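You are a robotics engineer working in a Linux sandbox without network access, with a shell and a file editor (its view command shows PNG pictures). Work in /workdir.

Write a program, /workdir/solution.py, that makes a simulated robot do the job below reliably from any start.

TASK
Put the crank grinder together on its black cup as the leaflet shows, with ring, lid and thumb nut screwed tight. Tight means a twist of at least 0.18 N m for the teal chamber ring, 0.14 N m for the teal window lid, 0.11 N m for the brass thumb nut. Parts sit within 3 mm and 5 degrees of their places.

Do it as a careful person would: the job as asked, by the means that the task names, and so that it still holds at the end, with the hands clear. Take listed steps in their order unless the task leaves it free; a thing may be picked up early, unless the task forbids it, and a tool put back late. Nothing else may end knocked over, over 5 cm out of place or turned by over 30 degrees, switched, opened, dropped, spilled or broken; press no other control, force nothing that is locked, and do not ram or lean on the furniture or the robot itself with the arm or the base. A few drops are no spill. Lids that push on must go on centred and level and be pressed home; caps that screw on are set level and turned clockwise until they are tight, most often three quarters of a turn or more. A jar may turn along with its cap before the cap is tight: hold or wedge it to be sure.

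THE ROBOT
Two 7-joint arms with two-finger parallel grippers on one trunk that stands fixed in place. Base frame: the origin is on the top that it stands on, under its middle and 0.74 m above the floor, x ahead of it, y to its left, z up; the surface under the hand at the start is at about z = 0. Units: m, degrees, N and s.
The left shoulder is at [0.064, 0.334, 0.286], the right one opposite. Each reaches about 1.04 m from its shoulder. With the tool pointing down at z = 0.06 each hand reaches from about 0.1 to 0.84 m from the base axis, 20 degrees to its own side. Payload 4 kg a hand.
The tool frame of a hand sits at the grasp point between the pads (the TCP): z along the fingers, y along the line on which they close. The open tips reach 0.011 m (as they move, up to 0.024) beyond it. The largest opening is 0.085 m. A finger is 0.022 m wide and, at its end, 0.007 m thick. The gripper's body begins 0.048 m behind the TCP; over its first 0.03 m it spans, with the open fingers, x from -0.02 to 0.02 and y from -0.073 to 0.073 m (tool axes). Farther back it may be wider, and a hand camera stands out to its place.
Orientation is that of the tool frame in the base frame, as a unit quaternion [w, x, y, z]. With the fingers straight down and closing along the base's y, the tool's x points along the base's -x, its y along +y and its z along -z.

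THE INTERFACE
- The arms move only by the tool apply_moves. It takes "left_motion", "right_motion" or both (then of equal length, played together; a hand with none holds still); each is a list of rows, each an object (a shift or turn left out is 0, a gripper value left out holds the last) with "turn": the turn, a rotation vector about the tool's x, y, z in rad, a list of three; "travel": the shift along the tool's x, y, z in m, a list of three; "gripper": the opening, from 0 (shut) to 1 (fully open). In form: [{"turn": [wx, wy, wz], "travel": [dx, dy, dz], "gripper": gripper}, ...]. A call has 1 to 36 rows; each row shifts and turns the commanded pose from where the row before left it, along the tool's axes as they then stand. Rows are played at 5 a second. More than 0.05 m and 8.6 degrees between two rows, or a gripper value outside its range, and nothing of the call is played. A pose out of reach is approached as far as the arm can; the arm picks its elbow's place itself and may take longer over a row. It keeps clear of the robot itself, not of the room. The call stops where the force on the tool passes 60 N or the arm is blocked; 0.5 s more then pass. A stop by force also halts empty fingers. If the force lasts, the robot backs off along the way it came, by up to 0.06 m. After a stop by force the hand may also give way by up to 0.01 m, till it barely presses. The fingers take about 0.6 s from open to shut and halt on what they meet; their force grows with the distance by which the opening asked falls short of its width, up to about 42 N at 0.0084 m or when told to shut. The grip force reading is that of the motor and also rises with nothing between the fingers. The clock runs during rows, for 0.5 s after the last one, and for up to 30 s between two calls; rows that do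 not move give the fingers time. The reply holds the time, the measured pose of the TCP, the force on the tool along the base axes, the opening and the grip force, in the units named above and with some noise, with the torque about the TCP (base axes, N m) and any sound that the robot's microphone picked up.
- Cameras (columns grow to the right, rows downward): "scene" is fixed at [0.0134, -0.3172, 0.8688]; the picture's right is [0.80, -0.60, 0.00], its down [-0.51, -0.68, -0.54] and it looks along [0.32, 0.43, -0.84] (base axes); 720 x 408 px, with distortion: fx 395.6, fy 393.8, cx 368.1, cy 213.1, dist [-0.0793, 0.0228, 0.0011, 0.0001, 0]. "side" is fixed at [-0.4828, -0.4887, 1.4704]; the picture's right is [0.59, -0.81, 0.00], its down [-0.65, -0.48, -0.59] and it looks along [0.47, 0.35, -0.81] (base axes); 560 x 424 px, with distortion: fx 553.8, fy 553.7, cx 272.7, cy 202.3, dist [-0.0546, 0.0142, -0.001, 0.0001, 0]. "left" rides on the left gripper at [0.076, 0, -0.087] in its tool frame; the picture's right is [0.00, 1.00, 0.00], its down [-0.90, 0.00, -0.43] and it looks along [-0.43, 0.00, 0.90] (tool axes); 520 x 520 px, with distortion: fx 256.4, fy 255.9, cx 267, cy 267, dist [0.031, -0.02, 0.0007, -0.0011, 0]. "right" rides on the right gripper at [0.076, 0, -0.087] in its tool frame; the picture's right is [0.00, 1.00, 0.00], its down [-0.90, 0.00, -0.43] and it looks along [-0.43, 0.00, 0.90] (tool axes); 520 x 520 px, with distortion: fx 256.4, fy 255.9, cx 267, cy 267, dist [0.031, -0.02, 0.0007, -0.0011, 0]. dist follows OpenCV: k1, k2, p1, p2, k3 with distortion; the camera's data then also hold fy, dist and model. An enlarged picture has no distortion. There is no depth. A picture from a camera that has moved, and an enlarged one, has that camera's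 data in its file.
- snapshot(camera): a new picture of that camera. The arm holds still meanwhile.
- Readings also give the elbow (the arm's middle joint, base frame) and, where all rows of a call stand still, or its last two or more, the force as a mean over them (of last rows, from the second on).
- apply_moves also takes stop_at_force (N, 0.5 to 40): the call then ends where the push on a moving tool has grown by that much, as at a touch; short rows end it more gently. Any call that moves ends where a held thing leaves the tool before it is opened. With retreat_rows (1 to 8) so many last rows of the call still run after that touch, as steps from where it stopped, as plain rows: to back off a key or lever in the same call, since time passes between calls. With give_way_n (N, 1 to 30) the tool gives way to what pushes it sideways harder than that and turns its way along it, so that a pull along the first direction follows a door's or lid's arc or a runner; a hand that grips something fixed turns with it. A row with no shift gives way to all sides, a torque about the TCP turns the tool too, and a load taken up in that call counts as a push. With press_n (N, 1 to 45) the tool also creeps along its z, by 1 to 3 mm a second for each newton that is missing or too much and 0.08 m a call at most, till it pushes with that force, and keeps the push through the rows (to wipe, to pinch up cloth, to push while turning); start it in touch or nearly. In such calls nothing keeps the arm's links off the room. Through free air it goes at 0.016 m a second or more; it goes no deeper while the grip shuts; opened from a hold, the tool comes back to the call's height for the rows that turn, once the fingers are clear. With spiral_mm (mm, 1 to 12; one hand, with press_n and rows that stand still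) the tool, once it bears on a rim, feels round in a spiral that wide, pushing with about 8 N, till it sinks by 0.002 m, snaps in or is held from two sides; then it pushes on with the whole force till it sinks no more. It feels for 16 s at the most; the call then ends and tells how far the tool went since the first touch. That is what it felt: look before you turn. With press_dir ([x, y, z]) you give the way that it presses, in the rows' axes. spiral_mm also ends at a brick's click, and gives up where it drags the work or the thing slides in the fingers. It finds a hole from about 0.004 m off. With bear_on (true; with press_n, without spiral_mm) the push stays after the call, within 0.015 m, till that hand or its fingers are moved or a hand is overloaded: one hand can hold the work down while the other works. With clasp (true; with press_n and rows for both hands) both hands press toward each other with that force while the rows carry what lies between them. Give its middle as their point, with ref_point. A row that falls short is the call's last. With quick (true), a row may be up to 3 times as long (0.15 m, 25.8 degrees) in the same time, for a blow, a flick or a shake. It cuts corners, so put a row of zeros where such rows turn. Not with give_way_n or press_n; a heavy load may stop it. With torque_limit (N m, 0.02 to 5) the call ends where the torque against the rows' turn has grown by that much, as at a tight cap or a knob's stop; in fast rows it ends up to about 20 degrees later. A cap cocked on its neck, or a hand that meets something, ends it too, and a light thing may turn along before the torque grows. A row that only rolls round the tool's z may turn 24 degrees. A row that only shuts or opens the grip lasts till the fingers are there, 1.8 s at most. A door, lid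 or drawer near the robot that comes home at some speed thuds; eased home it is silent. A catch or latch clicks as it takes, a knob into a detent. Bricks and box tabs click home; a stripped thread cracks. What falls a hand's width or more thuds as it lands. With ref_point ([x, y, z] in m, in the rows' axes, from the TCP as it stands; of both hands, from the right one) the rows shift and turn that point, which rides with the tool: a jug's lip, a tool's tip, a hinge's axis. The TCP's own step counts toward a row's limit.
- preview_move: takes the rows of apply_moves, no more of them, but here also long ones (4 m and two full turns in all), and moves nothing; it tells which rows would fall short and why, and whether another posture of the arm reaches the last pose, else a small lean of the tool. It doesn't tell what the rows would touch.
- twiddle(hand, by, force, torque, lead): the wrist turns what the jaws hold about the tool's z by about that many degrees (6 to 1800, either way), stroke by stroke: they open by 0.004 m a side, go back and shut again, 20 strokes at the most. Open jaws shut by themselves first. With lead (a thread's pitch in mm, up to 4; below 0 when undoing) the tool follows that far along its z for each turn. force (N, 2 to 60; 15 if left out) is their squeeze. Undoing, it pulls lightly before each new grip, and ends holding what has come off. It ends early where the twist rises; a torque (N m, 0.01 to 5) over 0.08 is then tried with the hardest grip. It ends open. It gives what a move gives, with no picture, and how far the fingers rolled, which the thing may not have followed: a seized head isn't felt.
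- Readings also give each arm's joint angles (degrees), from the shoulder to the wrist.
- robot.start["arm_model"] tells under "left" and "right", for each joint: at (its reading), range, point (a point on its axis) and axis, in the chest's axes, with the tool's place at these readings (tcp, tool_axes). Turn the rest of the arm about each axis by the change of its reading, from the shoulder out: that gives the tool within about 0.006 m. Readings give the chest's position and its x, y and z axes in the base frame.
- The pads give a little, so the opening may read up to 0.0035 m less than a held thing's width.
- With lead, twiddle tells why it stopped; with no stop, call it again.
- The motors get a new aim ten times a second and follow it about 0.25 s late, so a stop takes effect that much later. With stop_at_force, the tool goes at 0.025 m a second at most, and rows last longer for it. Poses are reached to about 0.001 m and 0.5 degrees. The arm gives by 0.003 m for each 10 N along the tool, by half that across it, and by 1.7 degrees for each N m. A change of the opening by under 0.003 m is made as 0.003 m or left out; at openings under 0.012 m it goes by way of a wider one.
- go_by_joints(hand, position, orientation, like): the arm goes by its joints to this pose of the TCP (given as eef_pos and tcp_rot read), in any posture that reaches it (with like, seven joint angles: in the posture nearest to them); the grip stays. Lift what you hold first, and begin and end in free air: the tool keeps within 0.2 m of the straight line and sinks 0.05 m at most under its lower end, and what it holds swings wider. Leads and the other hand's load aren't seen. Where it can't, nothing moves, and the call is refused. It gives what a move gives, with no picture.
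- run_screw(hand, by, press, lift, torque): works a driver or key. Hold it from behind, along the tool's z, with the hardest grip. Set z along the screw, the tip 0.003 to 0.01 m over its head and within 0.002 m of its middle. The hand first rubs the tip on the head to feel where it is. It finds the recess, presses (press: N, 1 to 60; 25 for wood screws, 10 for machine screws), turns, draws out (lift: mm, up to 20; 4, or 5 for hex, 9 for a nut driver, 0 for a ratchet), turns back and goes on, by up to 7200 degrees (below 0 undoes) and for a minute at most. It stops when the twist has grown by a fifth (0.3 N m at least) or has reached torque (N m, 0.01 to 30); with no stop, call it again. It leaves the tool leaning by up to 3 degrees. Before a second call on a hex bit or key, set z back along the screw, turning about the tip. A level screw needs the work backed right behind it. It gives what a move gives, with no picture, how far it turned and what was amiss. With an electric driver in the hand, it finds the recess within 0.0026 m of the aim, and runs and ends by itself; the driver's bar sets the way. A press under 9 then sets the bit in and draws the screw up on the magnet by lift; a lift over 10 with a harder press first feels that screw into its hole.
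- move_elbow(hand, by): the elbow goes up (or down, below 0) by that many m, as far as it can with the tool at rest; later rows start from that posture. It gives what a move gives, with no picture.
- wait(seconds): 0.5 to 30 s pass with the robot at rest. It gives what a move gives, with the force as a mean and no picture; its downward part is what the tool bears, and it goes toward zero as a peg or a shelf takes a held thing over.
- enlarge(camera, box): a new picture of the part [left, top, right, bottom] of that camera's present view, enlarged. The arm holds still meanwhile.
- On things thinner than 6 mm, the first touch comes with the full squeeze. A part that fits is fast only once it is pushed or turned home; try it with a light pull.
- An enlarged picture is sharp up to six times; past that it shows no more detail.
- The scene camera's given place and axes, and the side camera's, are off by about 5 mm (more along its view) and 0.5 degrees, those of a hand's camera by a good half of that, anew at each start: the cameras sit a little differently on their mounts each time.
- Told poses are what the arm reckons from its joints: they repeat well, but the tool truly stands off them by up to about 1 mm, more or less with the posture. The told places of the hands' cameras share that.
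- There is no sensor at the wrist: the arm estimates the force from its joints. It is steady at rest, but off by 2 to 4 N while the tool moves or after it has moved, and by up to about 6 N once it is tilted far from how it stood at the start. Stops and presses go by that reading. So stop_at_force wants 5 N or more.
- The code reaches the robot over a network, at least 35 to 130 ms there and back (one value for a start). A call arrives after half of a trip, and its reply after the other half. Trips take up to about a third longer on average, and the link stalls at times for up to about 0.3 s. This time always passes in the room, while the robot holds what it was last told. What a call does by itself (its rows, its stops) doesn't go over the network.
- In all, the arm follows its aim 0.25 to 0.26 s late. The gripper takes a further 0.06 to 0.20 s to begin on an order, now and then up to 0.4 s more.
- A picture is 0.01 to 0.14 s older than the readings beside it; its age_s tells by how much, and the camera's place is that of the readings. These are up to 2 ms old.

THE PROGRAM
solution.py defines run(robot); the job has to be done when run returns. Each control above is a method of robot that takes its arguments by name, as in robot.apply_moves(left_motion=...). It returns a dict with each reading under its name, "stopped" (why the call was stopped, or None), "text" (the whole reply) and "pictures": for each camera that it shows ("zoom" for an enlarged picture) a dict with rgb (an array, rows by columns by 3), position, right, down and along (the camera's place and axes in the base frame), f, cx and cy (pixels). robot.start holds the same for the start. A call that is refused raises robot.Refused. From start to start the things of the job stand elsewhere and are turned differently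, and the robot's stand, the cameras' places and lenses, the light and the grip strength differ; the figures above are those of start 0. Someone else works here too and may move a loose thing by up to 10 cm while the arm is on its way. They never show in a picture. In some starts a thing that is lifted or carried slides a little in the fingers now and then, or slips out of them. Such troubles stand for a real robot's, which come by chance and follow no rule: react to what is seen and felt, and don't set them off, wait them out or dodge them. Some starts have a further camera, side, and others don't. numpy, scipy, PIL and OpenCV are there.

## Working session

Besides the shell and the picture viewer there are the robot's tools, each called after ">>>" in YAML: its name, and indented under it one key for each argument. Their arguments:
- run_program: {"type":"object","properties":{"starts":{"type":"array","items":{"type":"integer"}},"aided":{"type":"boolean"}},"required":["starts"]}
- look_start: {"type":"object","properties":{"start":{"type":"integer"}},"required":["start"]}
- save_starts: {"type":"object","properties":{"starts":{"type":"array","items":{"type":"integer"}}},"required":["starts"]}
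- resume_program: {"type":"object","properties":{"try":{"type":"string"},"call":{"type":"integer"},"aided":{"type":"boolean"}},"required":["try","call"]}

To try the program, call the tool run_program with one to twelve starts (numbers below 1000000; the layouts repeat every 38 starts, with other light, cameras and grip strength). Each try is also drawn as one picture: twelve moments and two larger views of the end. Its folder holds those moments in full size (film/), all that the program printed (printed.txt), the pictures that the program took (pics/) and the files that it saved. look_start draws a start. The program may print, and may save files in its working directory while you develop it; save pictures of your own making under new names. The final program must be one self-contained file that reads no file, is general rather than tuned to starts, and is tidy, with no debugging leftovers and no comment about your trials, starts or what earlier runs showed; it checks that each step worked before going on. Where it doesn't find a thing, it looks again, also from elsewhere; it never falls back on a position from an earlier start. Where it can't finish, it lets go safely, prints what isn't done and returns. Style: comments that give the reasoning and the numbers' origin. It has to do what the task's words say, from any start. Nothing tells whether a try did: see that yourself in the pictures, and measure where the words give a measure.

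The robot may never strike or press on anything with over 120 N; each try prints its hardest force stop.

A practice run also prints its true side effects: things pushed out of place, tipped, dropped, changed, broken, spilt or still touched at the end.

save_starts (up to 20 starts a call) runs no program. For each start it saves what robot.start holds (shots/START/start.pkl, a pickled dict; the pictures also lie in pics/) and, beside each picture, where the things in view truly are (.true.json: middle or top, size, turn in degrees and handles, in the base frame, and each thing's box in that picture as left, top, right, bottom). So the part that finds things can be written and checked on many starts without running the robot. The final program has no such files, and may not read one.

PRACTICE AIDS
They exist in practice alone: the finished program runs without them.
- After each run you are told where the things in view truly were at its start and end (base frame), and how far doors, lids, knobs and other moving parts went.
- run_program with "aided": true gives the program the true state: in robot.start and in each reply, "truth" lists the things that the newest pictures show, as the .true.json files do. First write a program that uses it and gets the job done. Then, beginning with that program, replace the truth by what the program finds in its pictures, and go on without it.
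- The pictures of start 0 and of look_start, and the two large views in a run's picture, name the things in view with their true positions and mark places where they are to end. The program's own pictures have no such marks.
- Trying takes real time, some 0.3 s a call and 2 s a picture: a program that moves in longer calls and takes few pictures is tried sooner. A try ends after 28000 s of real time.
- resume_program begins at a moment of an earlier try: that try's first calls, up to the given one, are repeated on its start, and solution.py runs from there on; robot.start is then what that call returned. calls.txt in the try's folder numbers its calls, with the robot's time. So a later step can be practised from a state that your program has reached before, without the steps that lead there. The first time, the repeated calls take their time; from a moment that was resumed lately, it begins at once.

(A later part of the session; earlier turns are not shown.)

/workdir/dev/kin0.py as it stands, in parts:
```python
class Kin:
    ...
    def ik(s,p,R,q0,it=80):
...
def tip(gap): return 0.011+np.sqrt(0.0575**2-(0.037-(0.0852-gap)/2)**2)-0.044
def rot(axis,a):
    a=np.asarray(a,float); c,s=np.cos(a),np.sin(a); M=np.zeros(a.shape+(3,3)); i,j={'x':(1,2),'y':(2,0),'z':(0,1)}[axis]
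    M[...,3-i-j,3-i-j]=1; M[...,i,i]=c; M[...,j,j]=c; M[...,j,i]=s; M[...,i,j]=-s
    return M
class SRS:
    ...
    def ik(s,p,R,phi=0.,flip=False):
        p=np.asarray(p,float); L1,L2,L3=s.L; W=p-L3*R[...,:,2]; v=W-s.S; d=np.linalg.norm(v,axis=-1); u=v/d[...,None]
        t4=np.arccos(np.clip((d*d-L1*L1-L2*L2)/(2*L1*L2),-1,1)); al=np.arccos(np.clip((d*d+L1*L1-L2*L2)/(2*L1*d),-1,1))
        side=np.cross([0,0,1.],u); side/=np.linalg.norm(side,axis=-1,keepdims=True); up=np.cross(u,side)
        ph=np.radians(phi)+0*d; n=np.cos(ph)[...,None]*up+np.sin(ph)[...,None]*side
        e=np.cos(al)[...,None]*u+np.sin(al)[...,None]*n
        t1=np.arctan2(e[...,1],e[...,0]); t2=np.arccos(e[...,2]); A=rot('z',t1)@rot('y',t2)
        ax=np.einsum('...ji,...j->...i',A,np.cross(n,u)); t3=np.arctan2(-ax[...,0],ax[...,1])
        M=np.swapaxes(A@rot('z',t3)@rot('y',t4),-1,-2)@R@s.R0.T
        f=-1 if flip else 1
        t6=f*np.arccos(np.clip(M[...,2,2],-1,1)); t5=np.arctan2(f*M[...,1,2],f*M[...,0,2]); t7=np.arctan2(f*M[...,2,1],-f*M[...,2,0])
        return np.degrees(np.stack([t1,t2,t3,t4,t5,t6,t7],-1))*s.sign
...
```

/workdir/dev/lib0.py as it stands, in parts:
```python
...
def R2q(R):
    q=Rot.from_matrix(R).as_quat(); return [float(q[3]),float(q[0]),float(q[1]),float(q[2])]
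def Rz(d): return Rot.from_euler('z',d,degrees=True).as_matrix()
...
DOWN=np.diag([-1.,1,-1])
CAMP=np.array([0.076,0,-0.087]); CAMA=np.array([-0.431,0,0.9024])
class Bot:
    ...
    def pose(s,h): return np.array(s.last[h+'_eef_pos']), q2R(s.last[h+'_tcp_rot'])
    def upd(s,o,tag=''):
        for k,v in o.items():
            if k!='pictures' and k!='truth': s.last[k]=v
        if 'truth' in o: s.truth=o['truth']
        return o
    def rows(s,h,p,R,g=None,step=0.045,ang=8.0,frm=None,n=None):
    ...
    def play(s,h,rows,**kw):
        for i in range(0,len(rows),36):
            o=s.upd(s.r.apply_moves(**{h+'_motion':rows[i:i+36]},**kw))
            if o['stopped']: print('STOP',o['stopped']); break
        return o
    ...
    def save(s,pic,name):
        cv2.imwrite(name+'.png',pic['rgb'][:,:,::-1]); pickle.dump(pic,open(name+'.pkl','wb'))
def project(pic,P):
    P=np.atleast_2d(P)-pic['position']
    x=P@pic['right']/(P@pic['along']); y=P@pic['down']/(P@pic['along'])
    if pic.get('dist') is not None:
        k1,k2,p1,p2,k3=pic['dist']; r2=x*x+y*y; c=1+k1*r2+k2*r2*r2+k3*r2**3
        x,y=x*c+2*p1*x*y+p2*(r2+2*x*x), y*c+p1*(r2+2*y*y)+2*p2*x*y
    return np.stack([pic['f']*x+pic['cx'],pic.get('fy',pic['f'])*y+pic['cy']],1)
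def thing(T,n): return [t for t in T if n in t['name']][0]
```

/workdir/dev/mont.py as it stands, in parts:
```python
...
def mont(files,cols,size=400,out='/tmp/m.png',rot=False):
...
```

View /tmp/m.png

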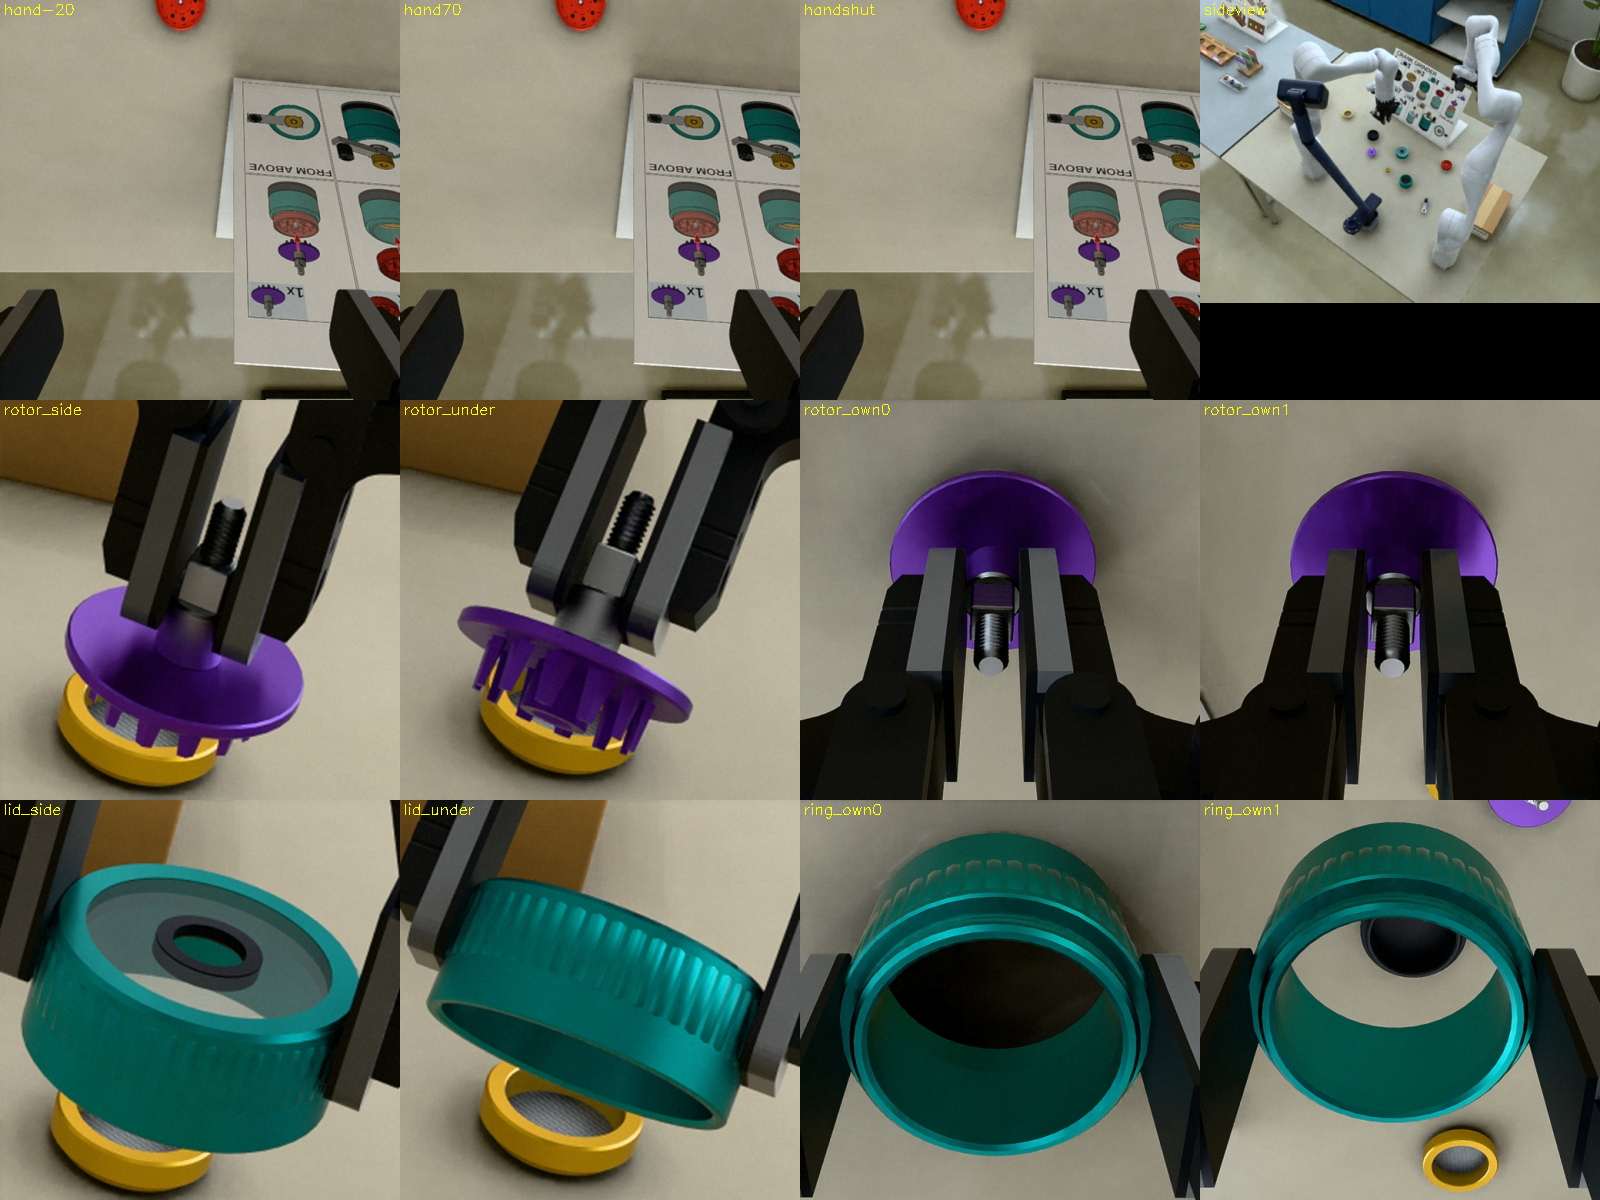

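```bash
cd /workdir && python3 - <<'EOF'
s=open('dev/kin0.py').read()
s=s.replace("""        t1=np.arctan2(e[...,1],e[...,0]); t2=np.arccos(e[...,2]); A=rot('z',t1)@rot('y',t2)
""","""        k=np.where(np.cross(n,u)[...,1]*e[...,0]-np.cross(n,u)[...,0]*e[...,1]>-0.3*np.hypot(e[...,0],e[...,1]),1,-1)
        t1=np.arctan2(k*e[...,1],k*e[...,0]); t2=k*np.arccos(e[...,2]); A=rot('z',t1)@rot('y',t2)
""")
open('dev/kin0.py','w').write(s)
EOF
cat > dev/e4.py <<'EOF'
def look(b,h,c,name,half=0.04):
    p0,R=b.pose(h); cp=p0+R@CAMP
    pic=dict(position=cp,right=R@np.array([0,1.,0]),down=R@np.array([-0.9024,0,-0.431]),along=R@CAMA,f=256.4,cx=267,cy=267)
    u=project(pic,c)[0]; w=256*half/((c-cp)@pic['along'])
    o=b.r.enlarge(camera=h,box=[int(u[0]-w),int(u[1]-w),int(u[0]+w),int(u[1]+w)]); b.save(o['pictures']['zoom'],name)
    pickle.dump({k:b.pose(k) for k in ('left','right')},open(name+'_pose.pk','wb'))
def run(robot):
    b=Bot(robot); T=robot.start['truth']; M={h:SRS(robot.start,h) for h in ('left','right')}
    def jump(h,p,R,phi=0):
        q=M[h].ik(p,R,phi); t0=b.last['time_s']; q0=np.array(b.last[h+'_joint angles'])
        try: o=b.upd(robot.go_by_joints(hand=h,position=list(map(float,p)),orientation=R2q(R),like=q.tolist()))
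        except robot.Refused as e: print('REFUSED',e,q0,q.round()); return
        print('jump',h,round(o['time_s']-t0,1),np.abs(q-q0).max().round(),q.round(),o[h+'_joint angles'],(b.pose(h)[0]-p)*1000,o['stopped'])
    def go(h,p,R,g=None,**k):
        b.play(h,b.rows(h,p,R,g,**k)); e=np.linalg.norm(b.pose(h)[0]-p)
        if e>0.003: print('SHORT',h,p,e,b.last[h+'_joint angles'])
    b.go('left',[0.49,0.354,0.36],DOWN); b.go('right',[0.53,-0.1,0.36],DOWN)
    F=Rz(180)@DOWN
    jump('right',[0.40,-0.40,0.36],F)
    jump('left',[0.35,0.1,0.36],F)
    go('left',[0.33,0.0,0.10],F)
    p0,_=b.pose('left')
    for ax in range(3):
        L=[]
        for sg in [1]*7+[-1]*7:
            t=[0,0,0]; t[ax]=0.0003*sg
            b.play('left',[{'travel':t}]); L.append(((b.pose('left')[0]-p0)@F*1000).round(1))
        print('axis',ax); print(np.array(L).T)
    for i in range(4):
        b.play('left',[{}]*3); print('still',((b.pose('left')[0]-p0)@F*1000).round(1),b.last['left_wrist_force'],b.last['left_torque'])
    for d,n in ((.03,3),(-.03,3),(.03,15),(-.03,15),(.01,10),(.01,10),(.01,10),(-.03,2)):
        b.play('left',[{'travel':[0,0,d/n]}]*n); print('z',d,n,((b.pose('left')[0]-p0)@F*1000).round(1),b.last['left_wrist_force'],b.last['left_torque'])
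    for d,n in ((20,4),(20,4),(20,10),(5,5),(-20,4),(-20,4),(-25,2)):
        b.play('left',[{'turn':[0,0,np.radians(d/n)]}]*n); print('roll',d,n,((b.pose('left')[0]-p0)@F*1000).round(1),b.last['left_wrist_force'],b.last['left_torque'],b.last['left_joint angles'])
    # right camera looks level at the left hand
    C=np.array([0.36,0.18,0.20])
    go('left',C,F)
    def view(cam,tgt):
        al=np.array(tgt)-cam; al/=np.linalg.norm(al); rt=np.cross(al,[0,0,1.]); rt/=np.linalg.norm(rt); dn=np.cross(al,rt)
        K=np.array([[0,1,0],[-0.9024,0,-0.431],CAMA]).T
        R=Rot.from_matrix(np.array([rt,dn,al]).T@np.linalg.inv(K)).as_matrix(); return cam-R@CAMP,R
    p,R=view(np.array([0.24,-0.20,0.28]),C+[0,0,0.08]); print(M['right'].ik(p,R))
    best=max(range(-90,91,10),key=lambda ph:np.min((M['right'].rng[:,1]-np.abs(M['right'].ik(p,R,ph)))))
    print(best,M['right'].ik(p,R,best))
    jump('right',p,R,best)
    az=np.degrees(np.arctan2(.38,.12))
    for a in (az-90,az,az-180):
        go('left',C,Rz(a)@F,1)
        look(b,'right',C+[0,0,0.12],f'hand{a:.0f}',0.16)
    go('left',C,Rz(az-180)@F,0.2); look(b,'right',C+[0,0,0.12],f'handshut',0.16)
    go('left',C,Rz(az-90)@F,1)
    for n,w,zt in [('rotor',.012,.017),('ring',.056,.015),('crank',.012,.001),('lid',.056,.008)]:
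        h='left'; oh='right'
        jump('right',[0.40,-0.40,0.36],F)
        t=thing(T,n); c=np.array(t['centre']); R=Rz(-40)@F
        if n=='crank': R=Rz(t['yaw']+180)@DOWN
        g=min(1,(w+0.02)/0.085)
        go(h,[c[0],c[1],0.10],R,g)
        pg=np.array([c[0],c[1],zt+tip(w)])
        go(h,pg,R,step=0.02)
        o=b.play(h,[{'gripper':0}]); print(n,'gap',o[h+'_finger_gap'],o[h+'_grip_force'],o[h+'_wrist_force'],b.pose(h)[0])
        look(b,h,c,n+'_own0')
        go(h,[c[0],c[1],0.10],R)
        C=np.array([0.30,0.02,0.20])
        RS=Rz(az-180)@F if n!='crank' else Rz(az-90)@F
        go(h,C+[0,0,tip(w)],RS)
        p,RR=view(C-0.19*np.array([.12,.38,0])/.398,C)
        best=max(range(-90,91,10),key=lambda ph:np.min((M['right'].rng[:,1]-np.abs(M['right'].ik(p,RR,ph)))))
        jump('right',p,RR,best)
        look(b,oh,C,n+'_side',0.04)
        look(b,h,C,n+'_own1')
        go(h,C+[0,0,tip(w)],Rot.from_rotvec(-RR[:,1]*0.9).as_matrix()@RS)
        pp,R2=b.pose(h); look(b,oh,pp+R2[:,2]*(tip(w)-0.003),n+'_under',0.035)
        go(h,C+[0,0,tip(w)],RS)
        jump('right',[0.40,-0.40,0.36],F)
        go(h,[c[0],c[1],0.10],R)
        go(h,pg+[0,0,0.001],R,step=0.02)
        b.play(h,[{'gripper':g}])
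        go(h,[c[0],c[1],0.10],R)
    # the pole, from the right hand and the left hand
    for h,cam in (('left',[0.42,0.0,0.25]),('left',[0.28,0.12,0.25])):
        go(h,cam,Rz(0)@F); o=robot.snapshot(camera=h); b.save(o['pictures'][h],f'pole{cam[0]}')
    for c in ('scene','side'):
        o=robot.snapshot(camera=c); b.save(o['pictures'][c],c)
EOF
cat dev/lib0.py dev/kin0.py dev/e4.py > solution.py
```

```text
(no output)
```

>>> run_program:
  starts: [0]
  aided: true

```text
start 0: the program crashed; ended at 90 s after 70 calls; force stops 0; side effects: none; picture: runs/006_start0/film.png
truly, at the start (base frame, m): black catch cup middle [0.354, 0.243, 0.011], turned -9.0 degrees; gold sifting screen middle [0.383, 0.421, 0.006], turned -52.0 degrees; red toothed plate middle [0.413, -0.121, 0.008], turned -172.0 degrees; purple rotor middle [0.274, 0.189, 0.021], turned 47.0 degrees; grinder crank middle [0.19, -0.154, 0.015], turned 22.0 degrees; teal chamber ring middle [0.238, -0.024, 0.017], turned 103.0 degrees; teal window lid middle [0.352, 0.076, 0.011], turned -58.0 degrees; brass thumb nut middle [0.242, 0.075, 0.006], turned -39.0 degrees; leaflet middle [0.596, 0.135, 0.133], turned -95.0 degrees; stock carton middle [0.3, 0.63, 0.045], turned -93.0 degrees; stock carton middle [0.3, -0.37, 0.045], turned -87.0 degrees
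truly, at the end (base frame, m): black catch cup middle [0.354, 0.243, 0.011], turned -9.0 degrees; gold sifting screen middle [0.383, 0.421, 0.006], turned -52.0 degrees; red toothed plate middle [0.413, -0.121, 0.008], turned -172.0 degrees; purple rotor middle [0.274, 0.189, 0.021], turned 47.0 degrees; grinder crank middle [0.19, -0.154, 0.015], turned 22.0 degrees; teal chamber ring middle [0.238, -0.024, 0.017], turned 103.0 degrees; teal window lid middle [0.352, 0.076, 0.011], turned -58.0 degrees; brass thumb nut middle [0.242, 0.075, 0.006], turned -39.0 degrees; leaflet middle [0.596, 0.135, 0.133], turned -95.0 degrees; stock carton middle [0.3, -0.37, 0.045], turned -87.0 degrees
-0.1, 2.0, 0.1] [-0.22, 0.02, -0.11]
still [ 0.1  0.1 -0.1] [-0.2, 2.0, 0.1] [-0.21, 0.0, -0.11]
still [ 0.1  0.1 -0.1] [-0.2, 2.0, 0.1] [-0.22, 0.01, -0.11]
z 0.03 3 [ 0.5  0.4 29.8] [0.8, 1.0, -0.4] [0.01, 0.19, -0.14]
z -0.03 3 [ 0.2  0.1 -0.5] [-0.7, 1.2, -1.8] [-0.12, -0.1, -0.09]
z 0.03 15 [ 0.1  0.4 29.8] [0.9, 1.0, 1.1] [-0.03, -0.05, 0.02]
z -0.03 15 [0.8 0.3 0. ] [0.1, 2.3, -3.1] [-0.23, 0.07, -0.06]
z 0.01 10 [0.4 0.2 9.7] [0.6, 2.0, 0.9] [-0.18, 0.05, 0.03]
z 0.01 10 [ 0.7  0.3 20. ] [1.1, 0.7, 0.8] [-0.09, 0.18, -0.12]
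z 0.01 10 [ 0.5  0.2 30. ] [1.2, 0.0, 0.5] [0.13, 0.03, -0.12]
z -0.03 2 [ 0.3 -0.  -0.1] [-0.5, 0.3, -2.4] [0.13, -0.06, 0.0]
roll 20 4 [ 0.6 -0.1  0.4] [0.9, 1.6, -0.4] [-0.12, 0.1, 0.01] [45.3, 31.6, -7.5, 107.3, 6.1, 41.3, -36.1]
roll 20 4 [-0.2  0.   0.1] [0.6, 0.2, -0.2] [0.05, 0.12, -0.05] [41.5, 32.1, -13.1, 107.2, 10.6, 41.7, -20.2]
roll 20 10 [ 0.   0.3 -0.2] [0.2, 0.3, -1.0] [0.07, -0.01, 0.04] [37.8, 32.8, -18.6, 107.0, 15.0, 42.3, -4.4]
roll 5 5 [ 0.   0.4 -0.2] [-0.4, 0.9, -1.1] [-0.04, -0.08, 0.06] [36.9, 33.0, -19.9, 107.0, 16.1, 42.5, -0.6]
roll -20 4 [ 0.5 -0.  -0.3] [0.3, 1.5, -1.4] [-0.22, -0.01, -0.03] [40.5, 32.2, -14.4, 107.1, 11.5, 41.8, -16.1]
roll -20 4 [ 0.5  0.4 -0.2] [-0.2, 0.5, 0.0] [-0.07, -0.06, -0.07] [44.4, 31.7, -8.8, 107.2, 7.0, 41.3, -32.0]
roll -25 2 [0.4 0.3 0.1] [-0.6, 1.6, -1.1] [-0.02, -0.25, 0.03] [49.4, 31.3, -1.8, 107.5, 1.4, 41.1, -51.9]
[ -13.1457   95.4316   -0.      150.0552  -68.0035  103.9728 -110.794 ]
-90 [ -72.9537  122.7973  -47.0471  150.0552  -75.9794   19.2211 -138.7681]
REFUSED it found no way there; nothing moved [-8.8  4.7  3.3 91.8 -0.3 83.6 12.5] [ -73.  123.  -47.  150.  -76.   19. -139.]
Traceback (most recent call last):
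  File "solution.py", line 149, in run
    look(b,'right',C+[0,0,0.12],f'hand{a:.0f}',0.16)
    ~~~~^^^^^^^^^^^^^^^^^^^^^^^^^^^^^^^^^^^^^^^^^^^^
  File "solution.py", line 105, in look
    o=b.r.enlarge(camera=h,box=[int(u[0]-w),int(u[1]-w),int(u[0]+w),int(u[1]+w)]); b.save(o['pictures']['zoom'],name)
Refused: -894 is not a number from 0 to 520
```

```bash
cd /workdir/runs/006_start0; head -20 printed.txt | cut -c1-200; cd /workdir; python3 - <<'EOF'
exec(open('dev/lib0.py').read()); exec(open('dev/kin0.py').read())
st=pickle.load(open(f'shots/0/start.pkl','rb')); M={h:SRS(st,h) for h in ('left','right')}
def view(cam,tgt,roll=0):
    al=np.array(tgt)-cam; al/=np.linalg.norm(al); rt=np.cross(al,[0,0,1.]); rt/=np.linalg.norm(rt); dn=np.cross(al,rt)
    K=np.array([[0,1,0],[-0.9024,0,-0.431],CAMA]).T
    R=Rot.from_rotvec(al*np.radians(roll)).as_matrix()@Rot.from_matrix(np.array([rt,dn,al]).T@np.linalg.inv(K)).as_matrix(); return cam-R@CAMP,R
for C,d in (([0.36,0.25,0.28],0.36),([0.33,0.15,0.2],0.19)):
  for az in (80,90,100,110):
    for roll in (0,180):
        u=np.array([np.cos(np.radians(az)),np.sin(np.radians(az)),0]); p,R=view(C-d*u,C,roll); print(az,roll,p,M['right'].ik(p,R).round())
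EOF
```

```text
go left t=1.2 err [-0.6  0.3  0.8] rot [ 0.1146 -0.1146  0.    ] F [1.0, 1.4, -0.4] q [43.1, 28.1, 77.4, 79.4, -27.5, 93.4, -149.2]
go right t=2.5 err [-0.8 -0.1  0.6] rot [ 0.     -0.2292  0.    ] F [0.3, -1.6, -1.4] q [10.0, 33.2, -34.0, 56.2, 18.0, 95.0, 142.2]
jump right 7.3 131.0 [-12.   5.  -0.  92.  -0.  83.  12.] [-8.8, 4.7, 3.4, 91.8, -0.3, 83.6, 12.4] [0.2 0.  0. ] None
jump left 6.5 111.0 [ 38.   8.  -0.  88.   0.  84. -38.] [39.0, 8.0, 0.9, 88.1, -0.1, 84.1, -38.2] [ 0.5  0.  -0.3] None
axis 0
[[ 0.1  1.2  1.   1.1  1.8  2.7  2.5  2.6  1.6  1.7  1.6  1.1  1.1  0.4]
 [-0.1  0.6  0.5  0.6 -0.3  0.6  0.5  0.5 -0.3 -0.2 -0.2  0.8  0.7  0.1]
 [-0.5 -0.6 -0.4 -0.5 -0.4 -0.5 -0.3 -0.4 -0.2 -0.4 -0.3 -0.5 -0.4 -0.2]]
axis 1
[[ 0.4  0.4  0.6  0.6  0.6  0.6 -0.1 -0.1  0.6  0.6  0.6  0.6  0.3  0.3]
 [ 0.1  0.1  1.5  1.4  1.4  1.4  2.2  2.1  1.4  1.5  1.5  1.5 -0.   0.2]
 [-0.3 -0.2 -0.3 -0.3 -0.3 -0.3 -0.1  0.1 -0.2 -0.3 -0.2 -0.2  0.1  0. ]]
axis 2
[[ 0.3  0.3  0.   0.1  0.1  0.1  0.1  0.2  0.3  0.3  0.2  0.1  0.1  0.1]
 [ 0.2  0.2  0.2  0.3  0.3  0.3  0.4  0.4  0.5  0.4  0.4  0.1  0.1  0.1]
 [ 0.1  0.1  0.9  0.8  0.8  2.1  2.   2.   1.   1.1  1.1 -0.1 -0.1 -0.1]]
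still [ 0.1  0.1 -0.1] [-0.1, 2.1, 0.0] [-0.23, 0.02, -0.11]
still [ 0.1  0.1 -0.1] [-0.1, 2.0, 0.1] [-0.22, 0.02, -0.11]
still [ 0.1  0.1 -0.1] [-0.2, 2.0, 0.1] [-0.21, 0.0, -0.11]
still [ 0.1  0.1 -0.1] [-0.2, 2.0, 0.1] [-0.22, 0.01, -0.11]
80 0 [0.3168 0.005  0.2489] [  16.   80.   -0.  139.  -93.  126. -136.]
80 180 [0.3168 0.005  0.3111] [ 16.   6.  -0. 140. -96.  55. -38.]
90 0 [0.36   0.0013 0.2489] [  10.   72.   -0.  126.  -91.  117. -160.]
90 180 [0.36   0.0013 0.3111] [ 10.  15.   0. 127. -81.  64. -42.]
100 0 [0.4032 0.005  0.2489] [  9.  70.  -0. 110. -89. 116. 180.]
100 180 [0.4032 0.005  0.3111] [  9.  25.  -0. 111. -71.  73. -47.]
110 0 [0.4451 0.0163 0.2489] [ 10.  72.  -0.  92. -88. 117. 162.]
110 180 [0.4451 0.0163 0.3111] [ 10.  34.  -0.  93. -64.  82. -52.]
80 0 [0.3163 0.0725 0.1689] [  32.   89.   -0.  126. -110.  134. -144.]
80 180 [0.3163 0.0725 0.2311] [  32.   24.    0.  143. -126.   56.  -12.]
90 0 [0.33   0.0713 0.1689] [  24.   85.    0.  118. -102.  123. -155.]
90 180 [0.33   0.0713 0.2311] [  24.   27.    0.  133. -104.   58.  -21.]
100 0 [0.3437 0.0725 0.1689] [  21.   82.    0.  109.  -95.  117. -168.]
100 180 [0.3437 0.0725 0.2311] [ 21.  31.  -0. 123. -88.  62. -29.]
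110 0 [0.3569 0.076  0.1689] [ 20.  81.  -0.  98. -90. 116. 180.]
110 180 [0.3569 0.076  0.2311] [ 20.  36.  -0. 111. -75.  69. -36.]
```

```bash
cd /workdir && python3 - <<'EOF'
s=open('dev/e4.py').read()
a=s.index("    p0,_=b.pose('left')"); b=s.index("    # right camera looks level")
s=s[:a]+s[b:]
s=s.replace("C=np.array([0.36,0.18,0.20])","C=np.array([0.36,0.25,0.20]); U=np.array([np.cos(np.radians(100)),np.sin(np.radians(100)),0])")
s=s.replace("np.array([rt,dn,al]).T","np.array([-rt,-dn,al]).T")
s=s.replace("view(np.array([0.24,-0.20,0.28]),C+[0,0,0.08])","view(C+[0,0,0.08]-0.36*U,C+[0,0,0.08])")
s=s.replace("best=max(range(-90,91,10),key=lambda ph:np.min((M['right'].rng[:,1]-np.abs(M['right'].ik(p,R,ph)))))","best=0")
s=s.replace("best=max(range(-90,91,10),key=lambda ph:np.min((M['right'].rng[:,1]-np.abs(M['right'].ik(p,RR,ph)))))","best=0")
s=s.replace("az=np.degrees(np.arctan2(.38,.12))","az=100")
s=s.replace("C=np.array([0.30,0.02,0.20])","C=np.array([0.33,0.12,0.20])").replace("0.19*np.array([.12,.38,0])/.398","0.19*U")
s=s.replace("from_rotvec(-RR[:,1]*0.9)","from_rotvec(np.cross(U,[0,0,-1])*0.9)")
s=s.replace("box=[int(u[0]-w),int(u[1]-w),int(u[0]+w),int(u[1]+w)]","box=[int(np.clip(v,0,520)) for v in (u[0]-w,u[1]-w,u[0]+w,u[1]+w)]")
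open('dev/e4.py','w').write(s)
EOF
cat dev/lib0.py dev/kin0.py dev/e4.py > solution.py
```

```text
(no output)
```

>>> run_program:
  starts: [0]
  aided: true

```text
start 0: the program crashed; ended at 48 s after 25 calls; force stops 0; side effects: none; picture: runs/007_start0/film.png
truly, at the start (base frame, m): black catch cup middle [0.354, 0.243, 0.011], turned -9.0 degrees; gold sifting screen middle [0.383, 0.421, 0.006], turned -52.0 degrees; red toothed plate middle [0.413, -0.121, 0.008], turned -172.0 degrees; purple rotor middle [0.274, 0.189, 0.021], turned 47.0 degrees; grinder crank middle [0.19, -0.154, 0.015], turned 22.0 degrees; teal chamber ring middle [0.238, -0.024, 0.017], turned 103.0 degrees; teal window lid middle [0.352, 0.076, 0.011], turned -58.0 degrees; brass thumb nut middle [0.242, 0.075, 0.006], turned -39.0 degrees; leaflet middle [0.596, 0.135, 0.133], turned -95.0 degrees; stock carton middle [0.3, 0.63, 0.045], turned -93.0 degrees; stock carton middle [0.3, -0.37, 0.045], turned -87.0 degrees
truly, at the end (base frame, m): black catch cup middle [0.354, 0.243, 0.011], turned -9.0 degrees; gold sifting screen middle [0.383, 0.421, 0.006], turned -52.0 degrees; red toothed plate middle [0.413, -0.121, 0.008], turned -172.0 degrees; purple rotor middle [0.274, 0.189, 0.021], turned 47.0 degrees; grinder crank middle [0.19, -0.154, 0.015], turned 22.0 degrees; teal chamber ring middle [0.238, -0.024, 0.017], turned 103.0 degrees; teal window lid middle [0.352, 0.076, 0.011], turned -58.0 degrees; brass thumb nut middle [0.242, 0.075, 0.006], turned -39.0 degrees; leaflet middle [0.596, 0.135, 0.133], turned -95.0 degrees; stock carton middle [0.3, -0.37, 0.045], turned -87.0 degrees; stock carton middle [0.3, 0.63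, 0.045], turned -93.0 degrees
go left t=1.3 err [-0.3  0.2  0.4] rot [ 0.     -0.1146  0.    ] F [1.2, 1.7, 0.0] q [43.0, 28.2, 77.3, 79.4, -27.6, 93.4, -149.2]
go right t=2.5 err [-0.1  0.6  0.6] rot [ 0.1146 -0.2292  0.    ] F [1.1, -2.0, -1.7] q [10.0, 33.3, -34.0, 56.0, 18.0, 95.0, 142.2]
jump right 7.4 131.0 [-12.   5.  -0.  92.  -0.  83.  12.] [-8.7, 4.6, 3.3, 91.9, -0.1, 83.4, 12.1] [0.2 0.1 0.3] None
jump left 6.3 111.0 [ 38.   8.  -0.  88.   0.  84. -38.] [40.4, 7.8, 2.5, 88.2, -0.3, 84.1, -37.9] [-0.3 -0.1  0.1] None
[  8.7091  24.6448  -0.     110.7467 -70.637   72.9923 -47.2402]
0 [  8.7091  24.6448  -0.     110.7467 -70.637   72.9923 -47.2402]
jump right 4.3 71.0 [  9.  25.  -0. 111. -71.  73. -47.] [7.6, 24.7, -1.4, 110.9, -70.4, 72.4, -47.1] [-0.4933  0.9611  0.0159] None
jump right 4.3 70.0 [-12.   5.  -0.  92.  -0.  83.  12.] [-7.6, 4.5, 4.8, 92.0, -0.4, 83.5, 12.3] [-0.6 -0.2  0.4] None
SHORT left [np.float64(0.274), np.float64(0.189), 0.1] 0.1430865821801611 [60.3, 78.0, 132.3, 121.0, -54.4, 117.4, -175.3]
SHORT left [0.274  0.189  0.0415] 0.18778840689384835 [60.2, 78.0, 132.4, 121.1, -54.4, 117.4, -175.6]
rotor gap 0.0 33.8 [0.5, 1.0, -1.2] [0.3579 0.2495 0.1978]
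SHORT left [np.float64(0.274), np.float64(0.189), 0.1] 0.14081026241009564 [60.4, 78.1, 132.5, 121.5, -54.3, 117.3, -175.4]
SHORT left [0.33   0.12   0.2245] 0.135381396966046 [60.4, 78.1, 132.5, 121.7, -54.1, 117.1, -175.2]
REFUSED it found no way there; nothing moved [-7.5  4.5  4.7 92.  -0.3 83.5 12.3] [ 16.  30.   0. 125. -84.  64. -28.]
Traceback (most recent call last):
  File "solution.py", line 157, in run
    look(b,oh,C,n+'_side',0.04)
    ~~~~^^^^^^^^^^^^^^^^^^^^^^^
  File "solution.py", line 105, in look
    o=b.r.enlarge(camera=h,box=[int(np.clip(v,0,520)) for v in (u[0]-w,u[1]-w,u[0]+w,u[1]+w)]); b.save(o['pictures']['zoom'],name)
Refused: the box must be [left, top, right, bottom]
```

```bash
cd /workdir/runs/007_start0; python3 - <<'EOF'
exec(open('/workdir/dev/lib0.py').read())
ims=[]
for n,ax in (('hand10',0),('hand100',1),('handshut',0)):
    pic=pickle.load(open(n+'.pkl','rb')); p,R=pickle.load(open(n+'_pose.pk','rb'))['left']
    a=np.arange(-0.14,0.14,0.0005); z=np.arange(-0.27,0.04,0.0005)
    A,Z=np.meshgrid(a,z); P=p+A.reshape(-1,1)*R[:,ax]+Z.reshape(-1,1)*R[:,2]
    u=project(pic,P).astype(np.float32).reshape(*A.shape,2)
    im=cv2.remap(pic['rgb'][:,:,::-1],u,None,cv2.INTER_LINEAR); im=(255*(im/255.)**0.6).astype(np.uint8)
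    for v in np.arange(-0.12,0.13,0.02): x=int(round((v+0.14)/0.0005)); cv2.line(im,(x,0),(x,619),(0,200,0),1); cv2.putText(im,f'{v*1000:.0f}',(x-12,615),0,0.35,(0,0,255))
    for v in np.arange(-0.26,0.03,0.02): y=int(round((v+0.27)/0.0005)); cv2.line(im,(0,y),(559,y),(0,200,0),1); cv2.putText(im,f'{v*1000:.0f}',(0,y),0,0.35,(0,0,255))
    ims.append(im)
cv2.imwrite('/tmp/m.png',np.hstack(ims))
EOF
```

```text
(no output)
```

View /tmp/m.png

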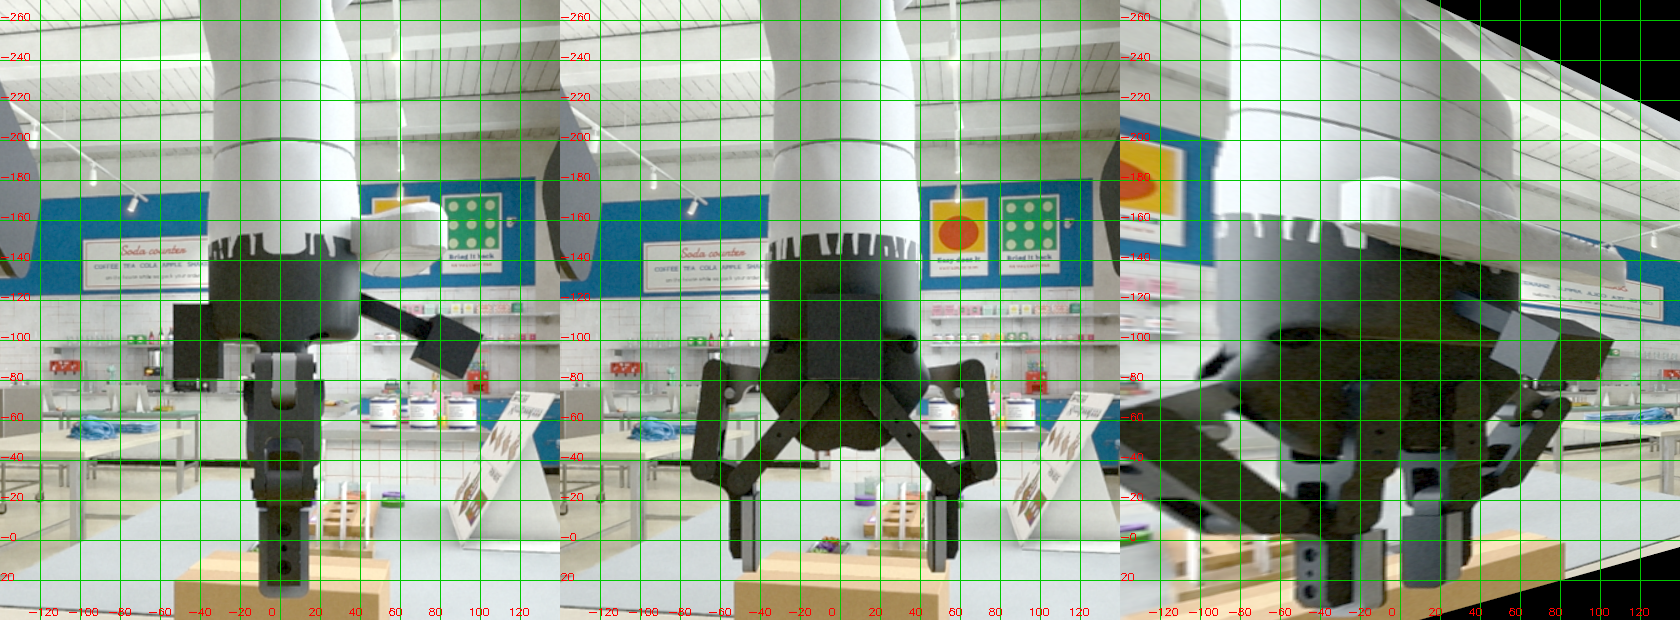

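```bash
cd /workdir; cat > /tmp/t.py <<'EOF'
exec(open('/workdir/dev/lib0.py').read())
import sys; sys.path.insert(0,'dev'); from mont import mont
ims=[]
t=np.linspace(0,2*np.pi,40)
for s,c,ctr,half in ((27,'side',[0,0,.08],.17),(28,'scene',[0,0,.08],.17),(13,'scene',[0,0,.08],.17),(34,'scene',[0,0,.08],.17),(2,'scene',[0,0,.08],.17),(37,'side',[0,0,.08],.17),(0,'side',[0,0,.45],.5),(23,'scene',[0.06,.33,.17],.22)):
    pic=pickle.load(open(f'shots/{s}/start.pkl','rb'))['pictures'][c]
    u=project(pic,np.array(ctr))[0]; w=pic['f']*half/((ctr-pic['position'])@pic['along']); k=200/w
    A=np.array([[k,0,200-k*u[0]],[0,k,200-k*u[1]]]); im=cv2.warpAffine(pic['rgb'][:,:,::-1],A,(400,400),flags=cv2.INTER_CUBIC); im=(255*(im/255.)**0.7).astype(np.uint8)
    def dr(P,col): cv2.polylines(im,[np.int32(project(pic,np.array(P))@A[:,:2].T+A[:,2])],False,col,1)
    for z in (0,0.035): dr(np.c_[.047*np.cos(t),.047*np.sin(t),z+0*t],(0,255,0))
    for z in (0.095,): dr([[.055,.03,z],[.055,-.03,z],[-.11,-.03,z],[-.11,.03,z],[.055,.03,z]],(0,0,255))
    dr([[0,0,z] for z in np.linspace(0,.9,10)],(0,255,255))
    for z in (0,0.157,.286,0.33): dr(np.c_[.06+.047*np.cos(t),.33+.047*np.sin(t),z+0*t],(255,0,0))
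    ims.append(im)
mont(ims,4)
EOF
python3 /tmp/t.py
```

```text
(no output)
```

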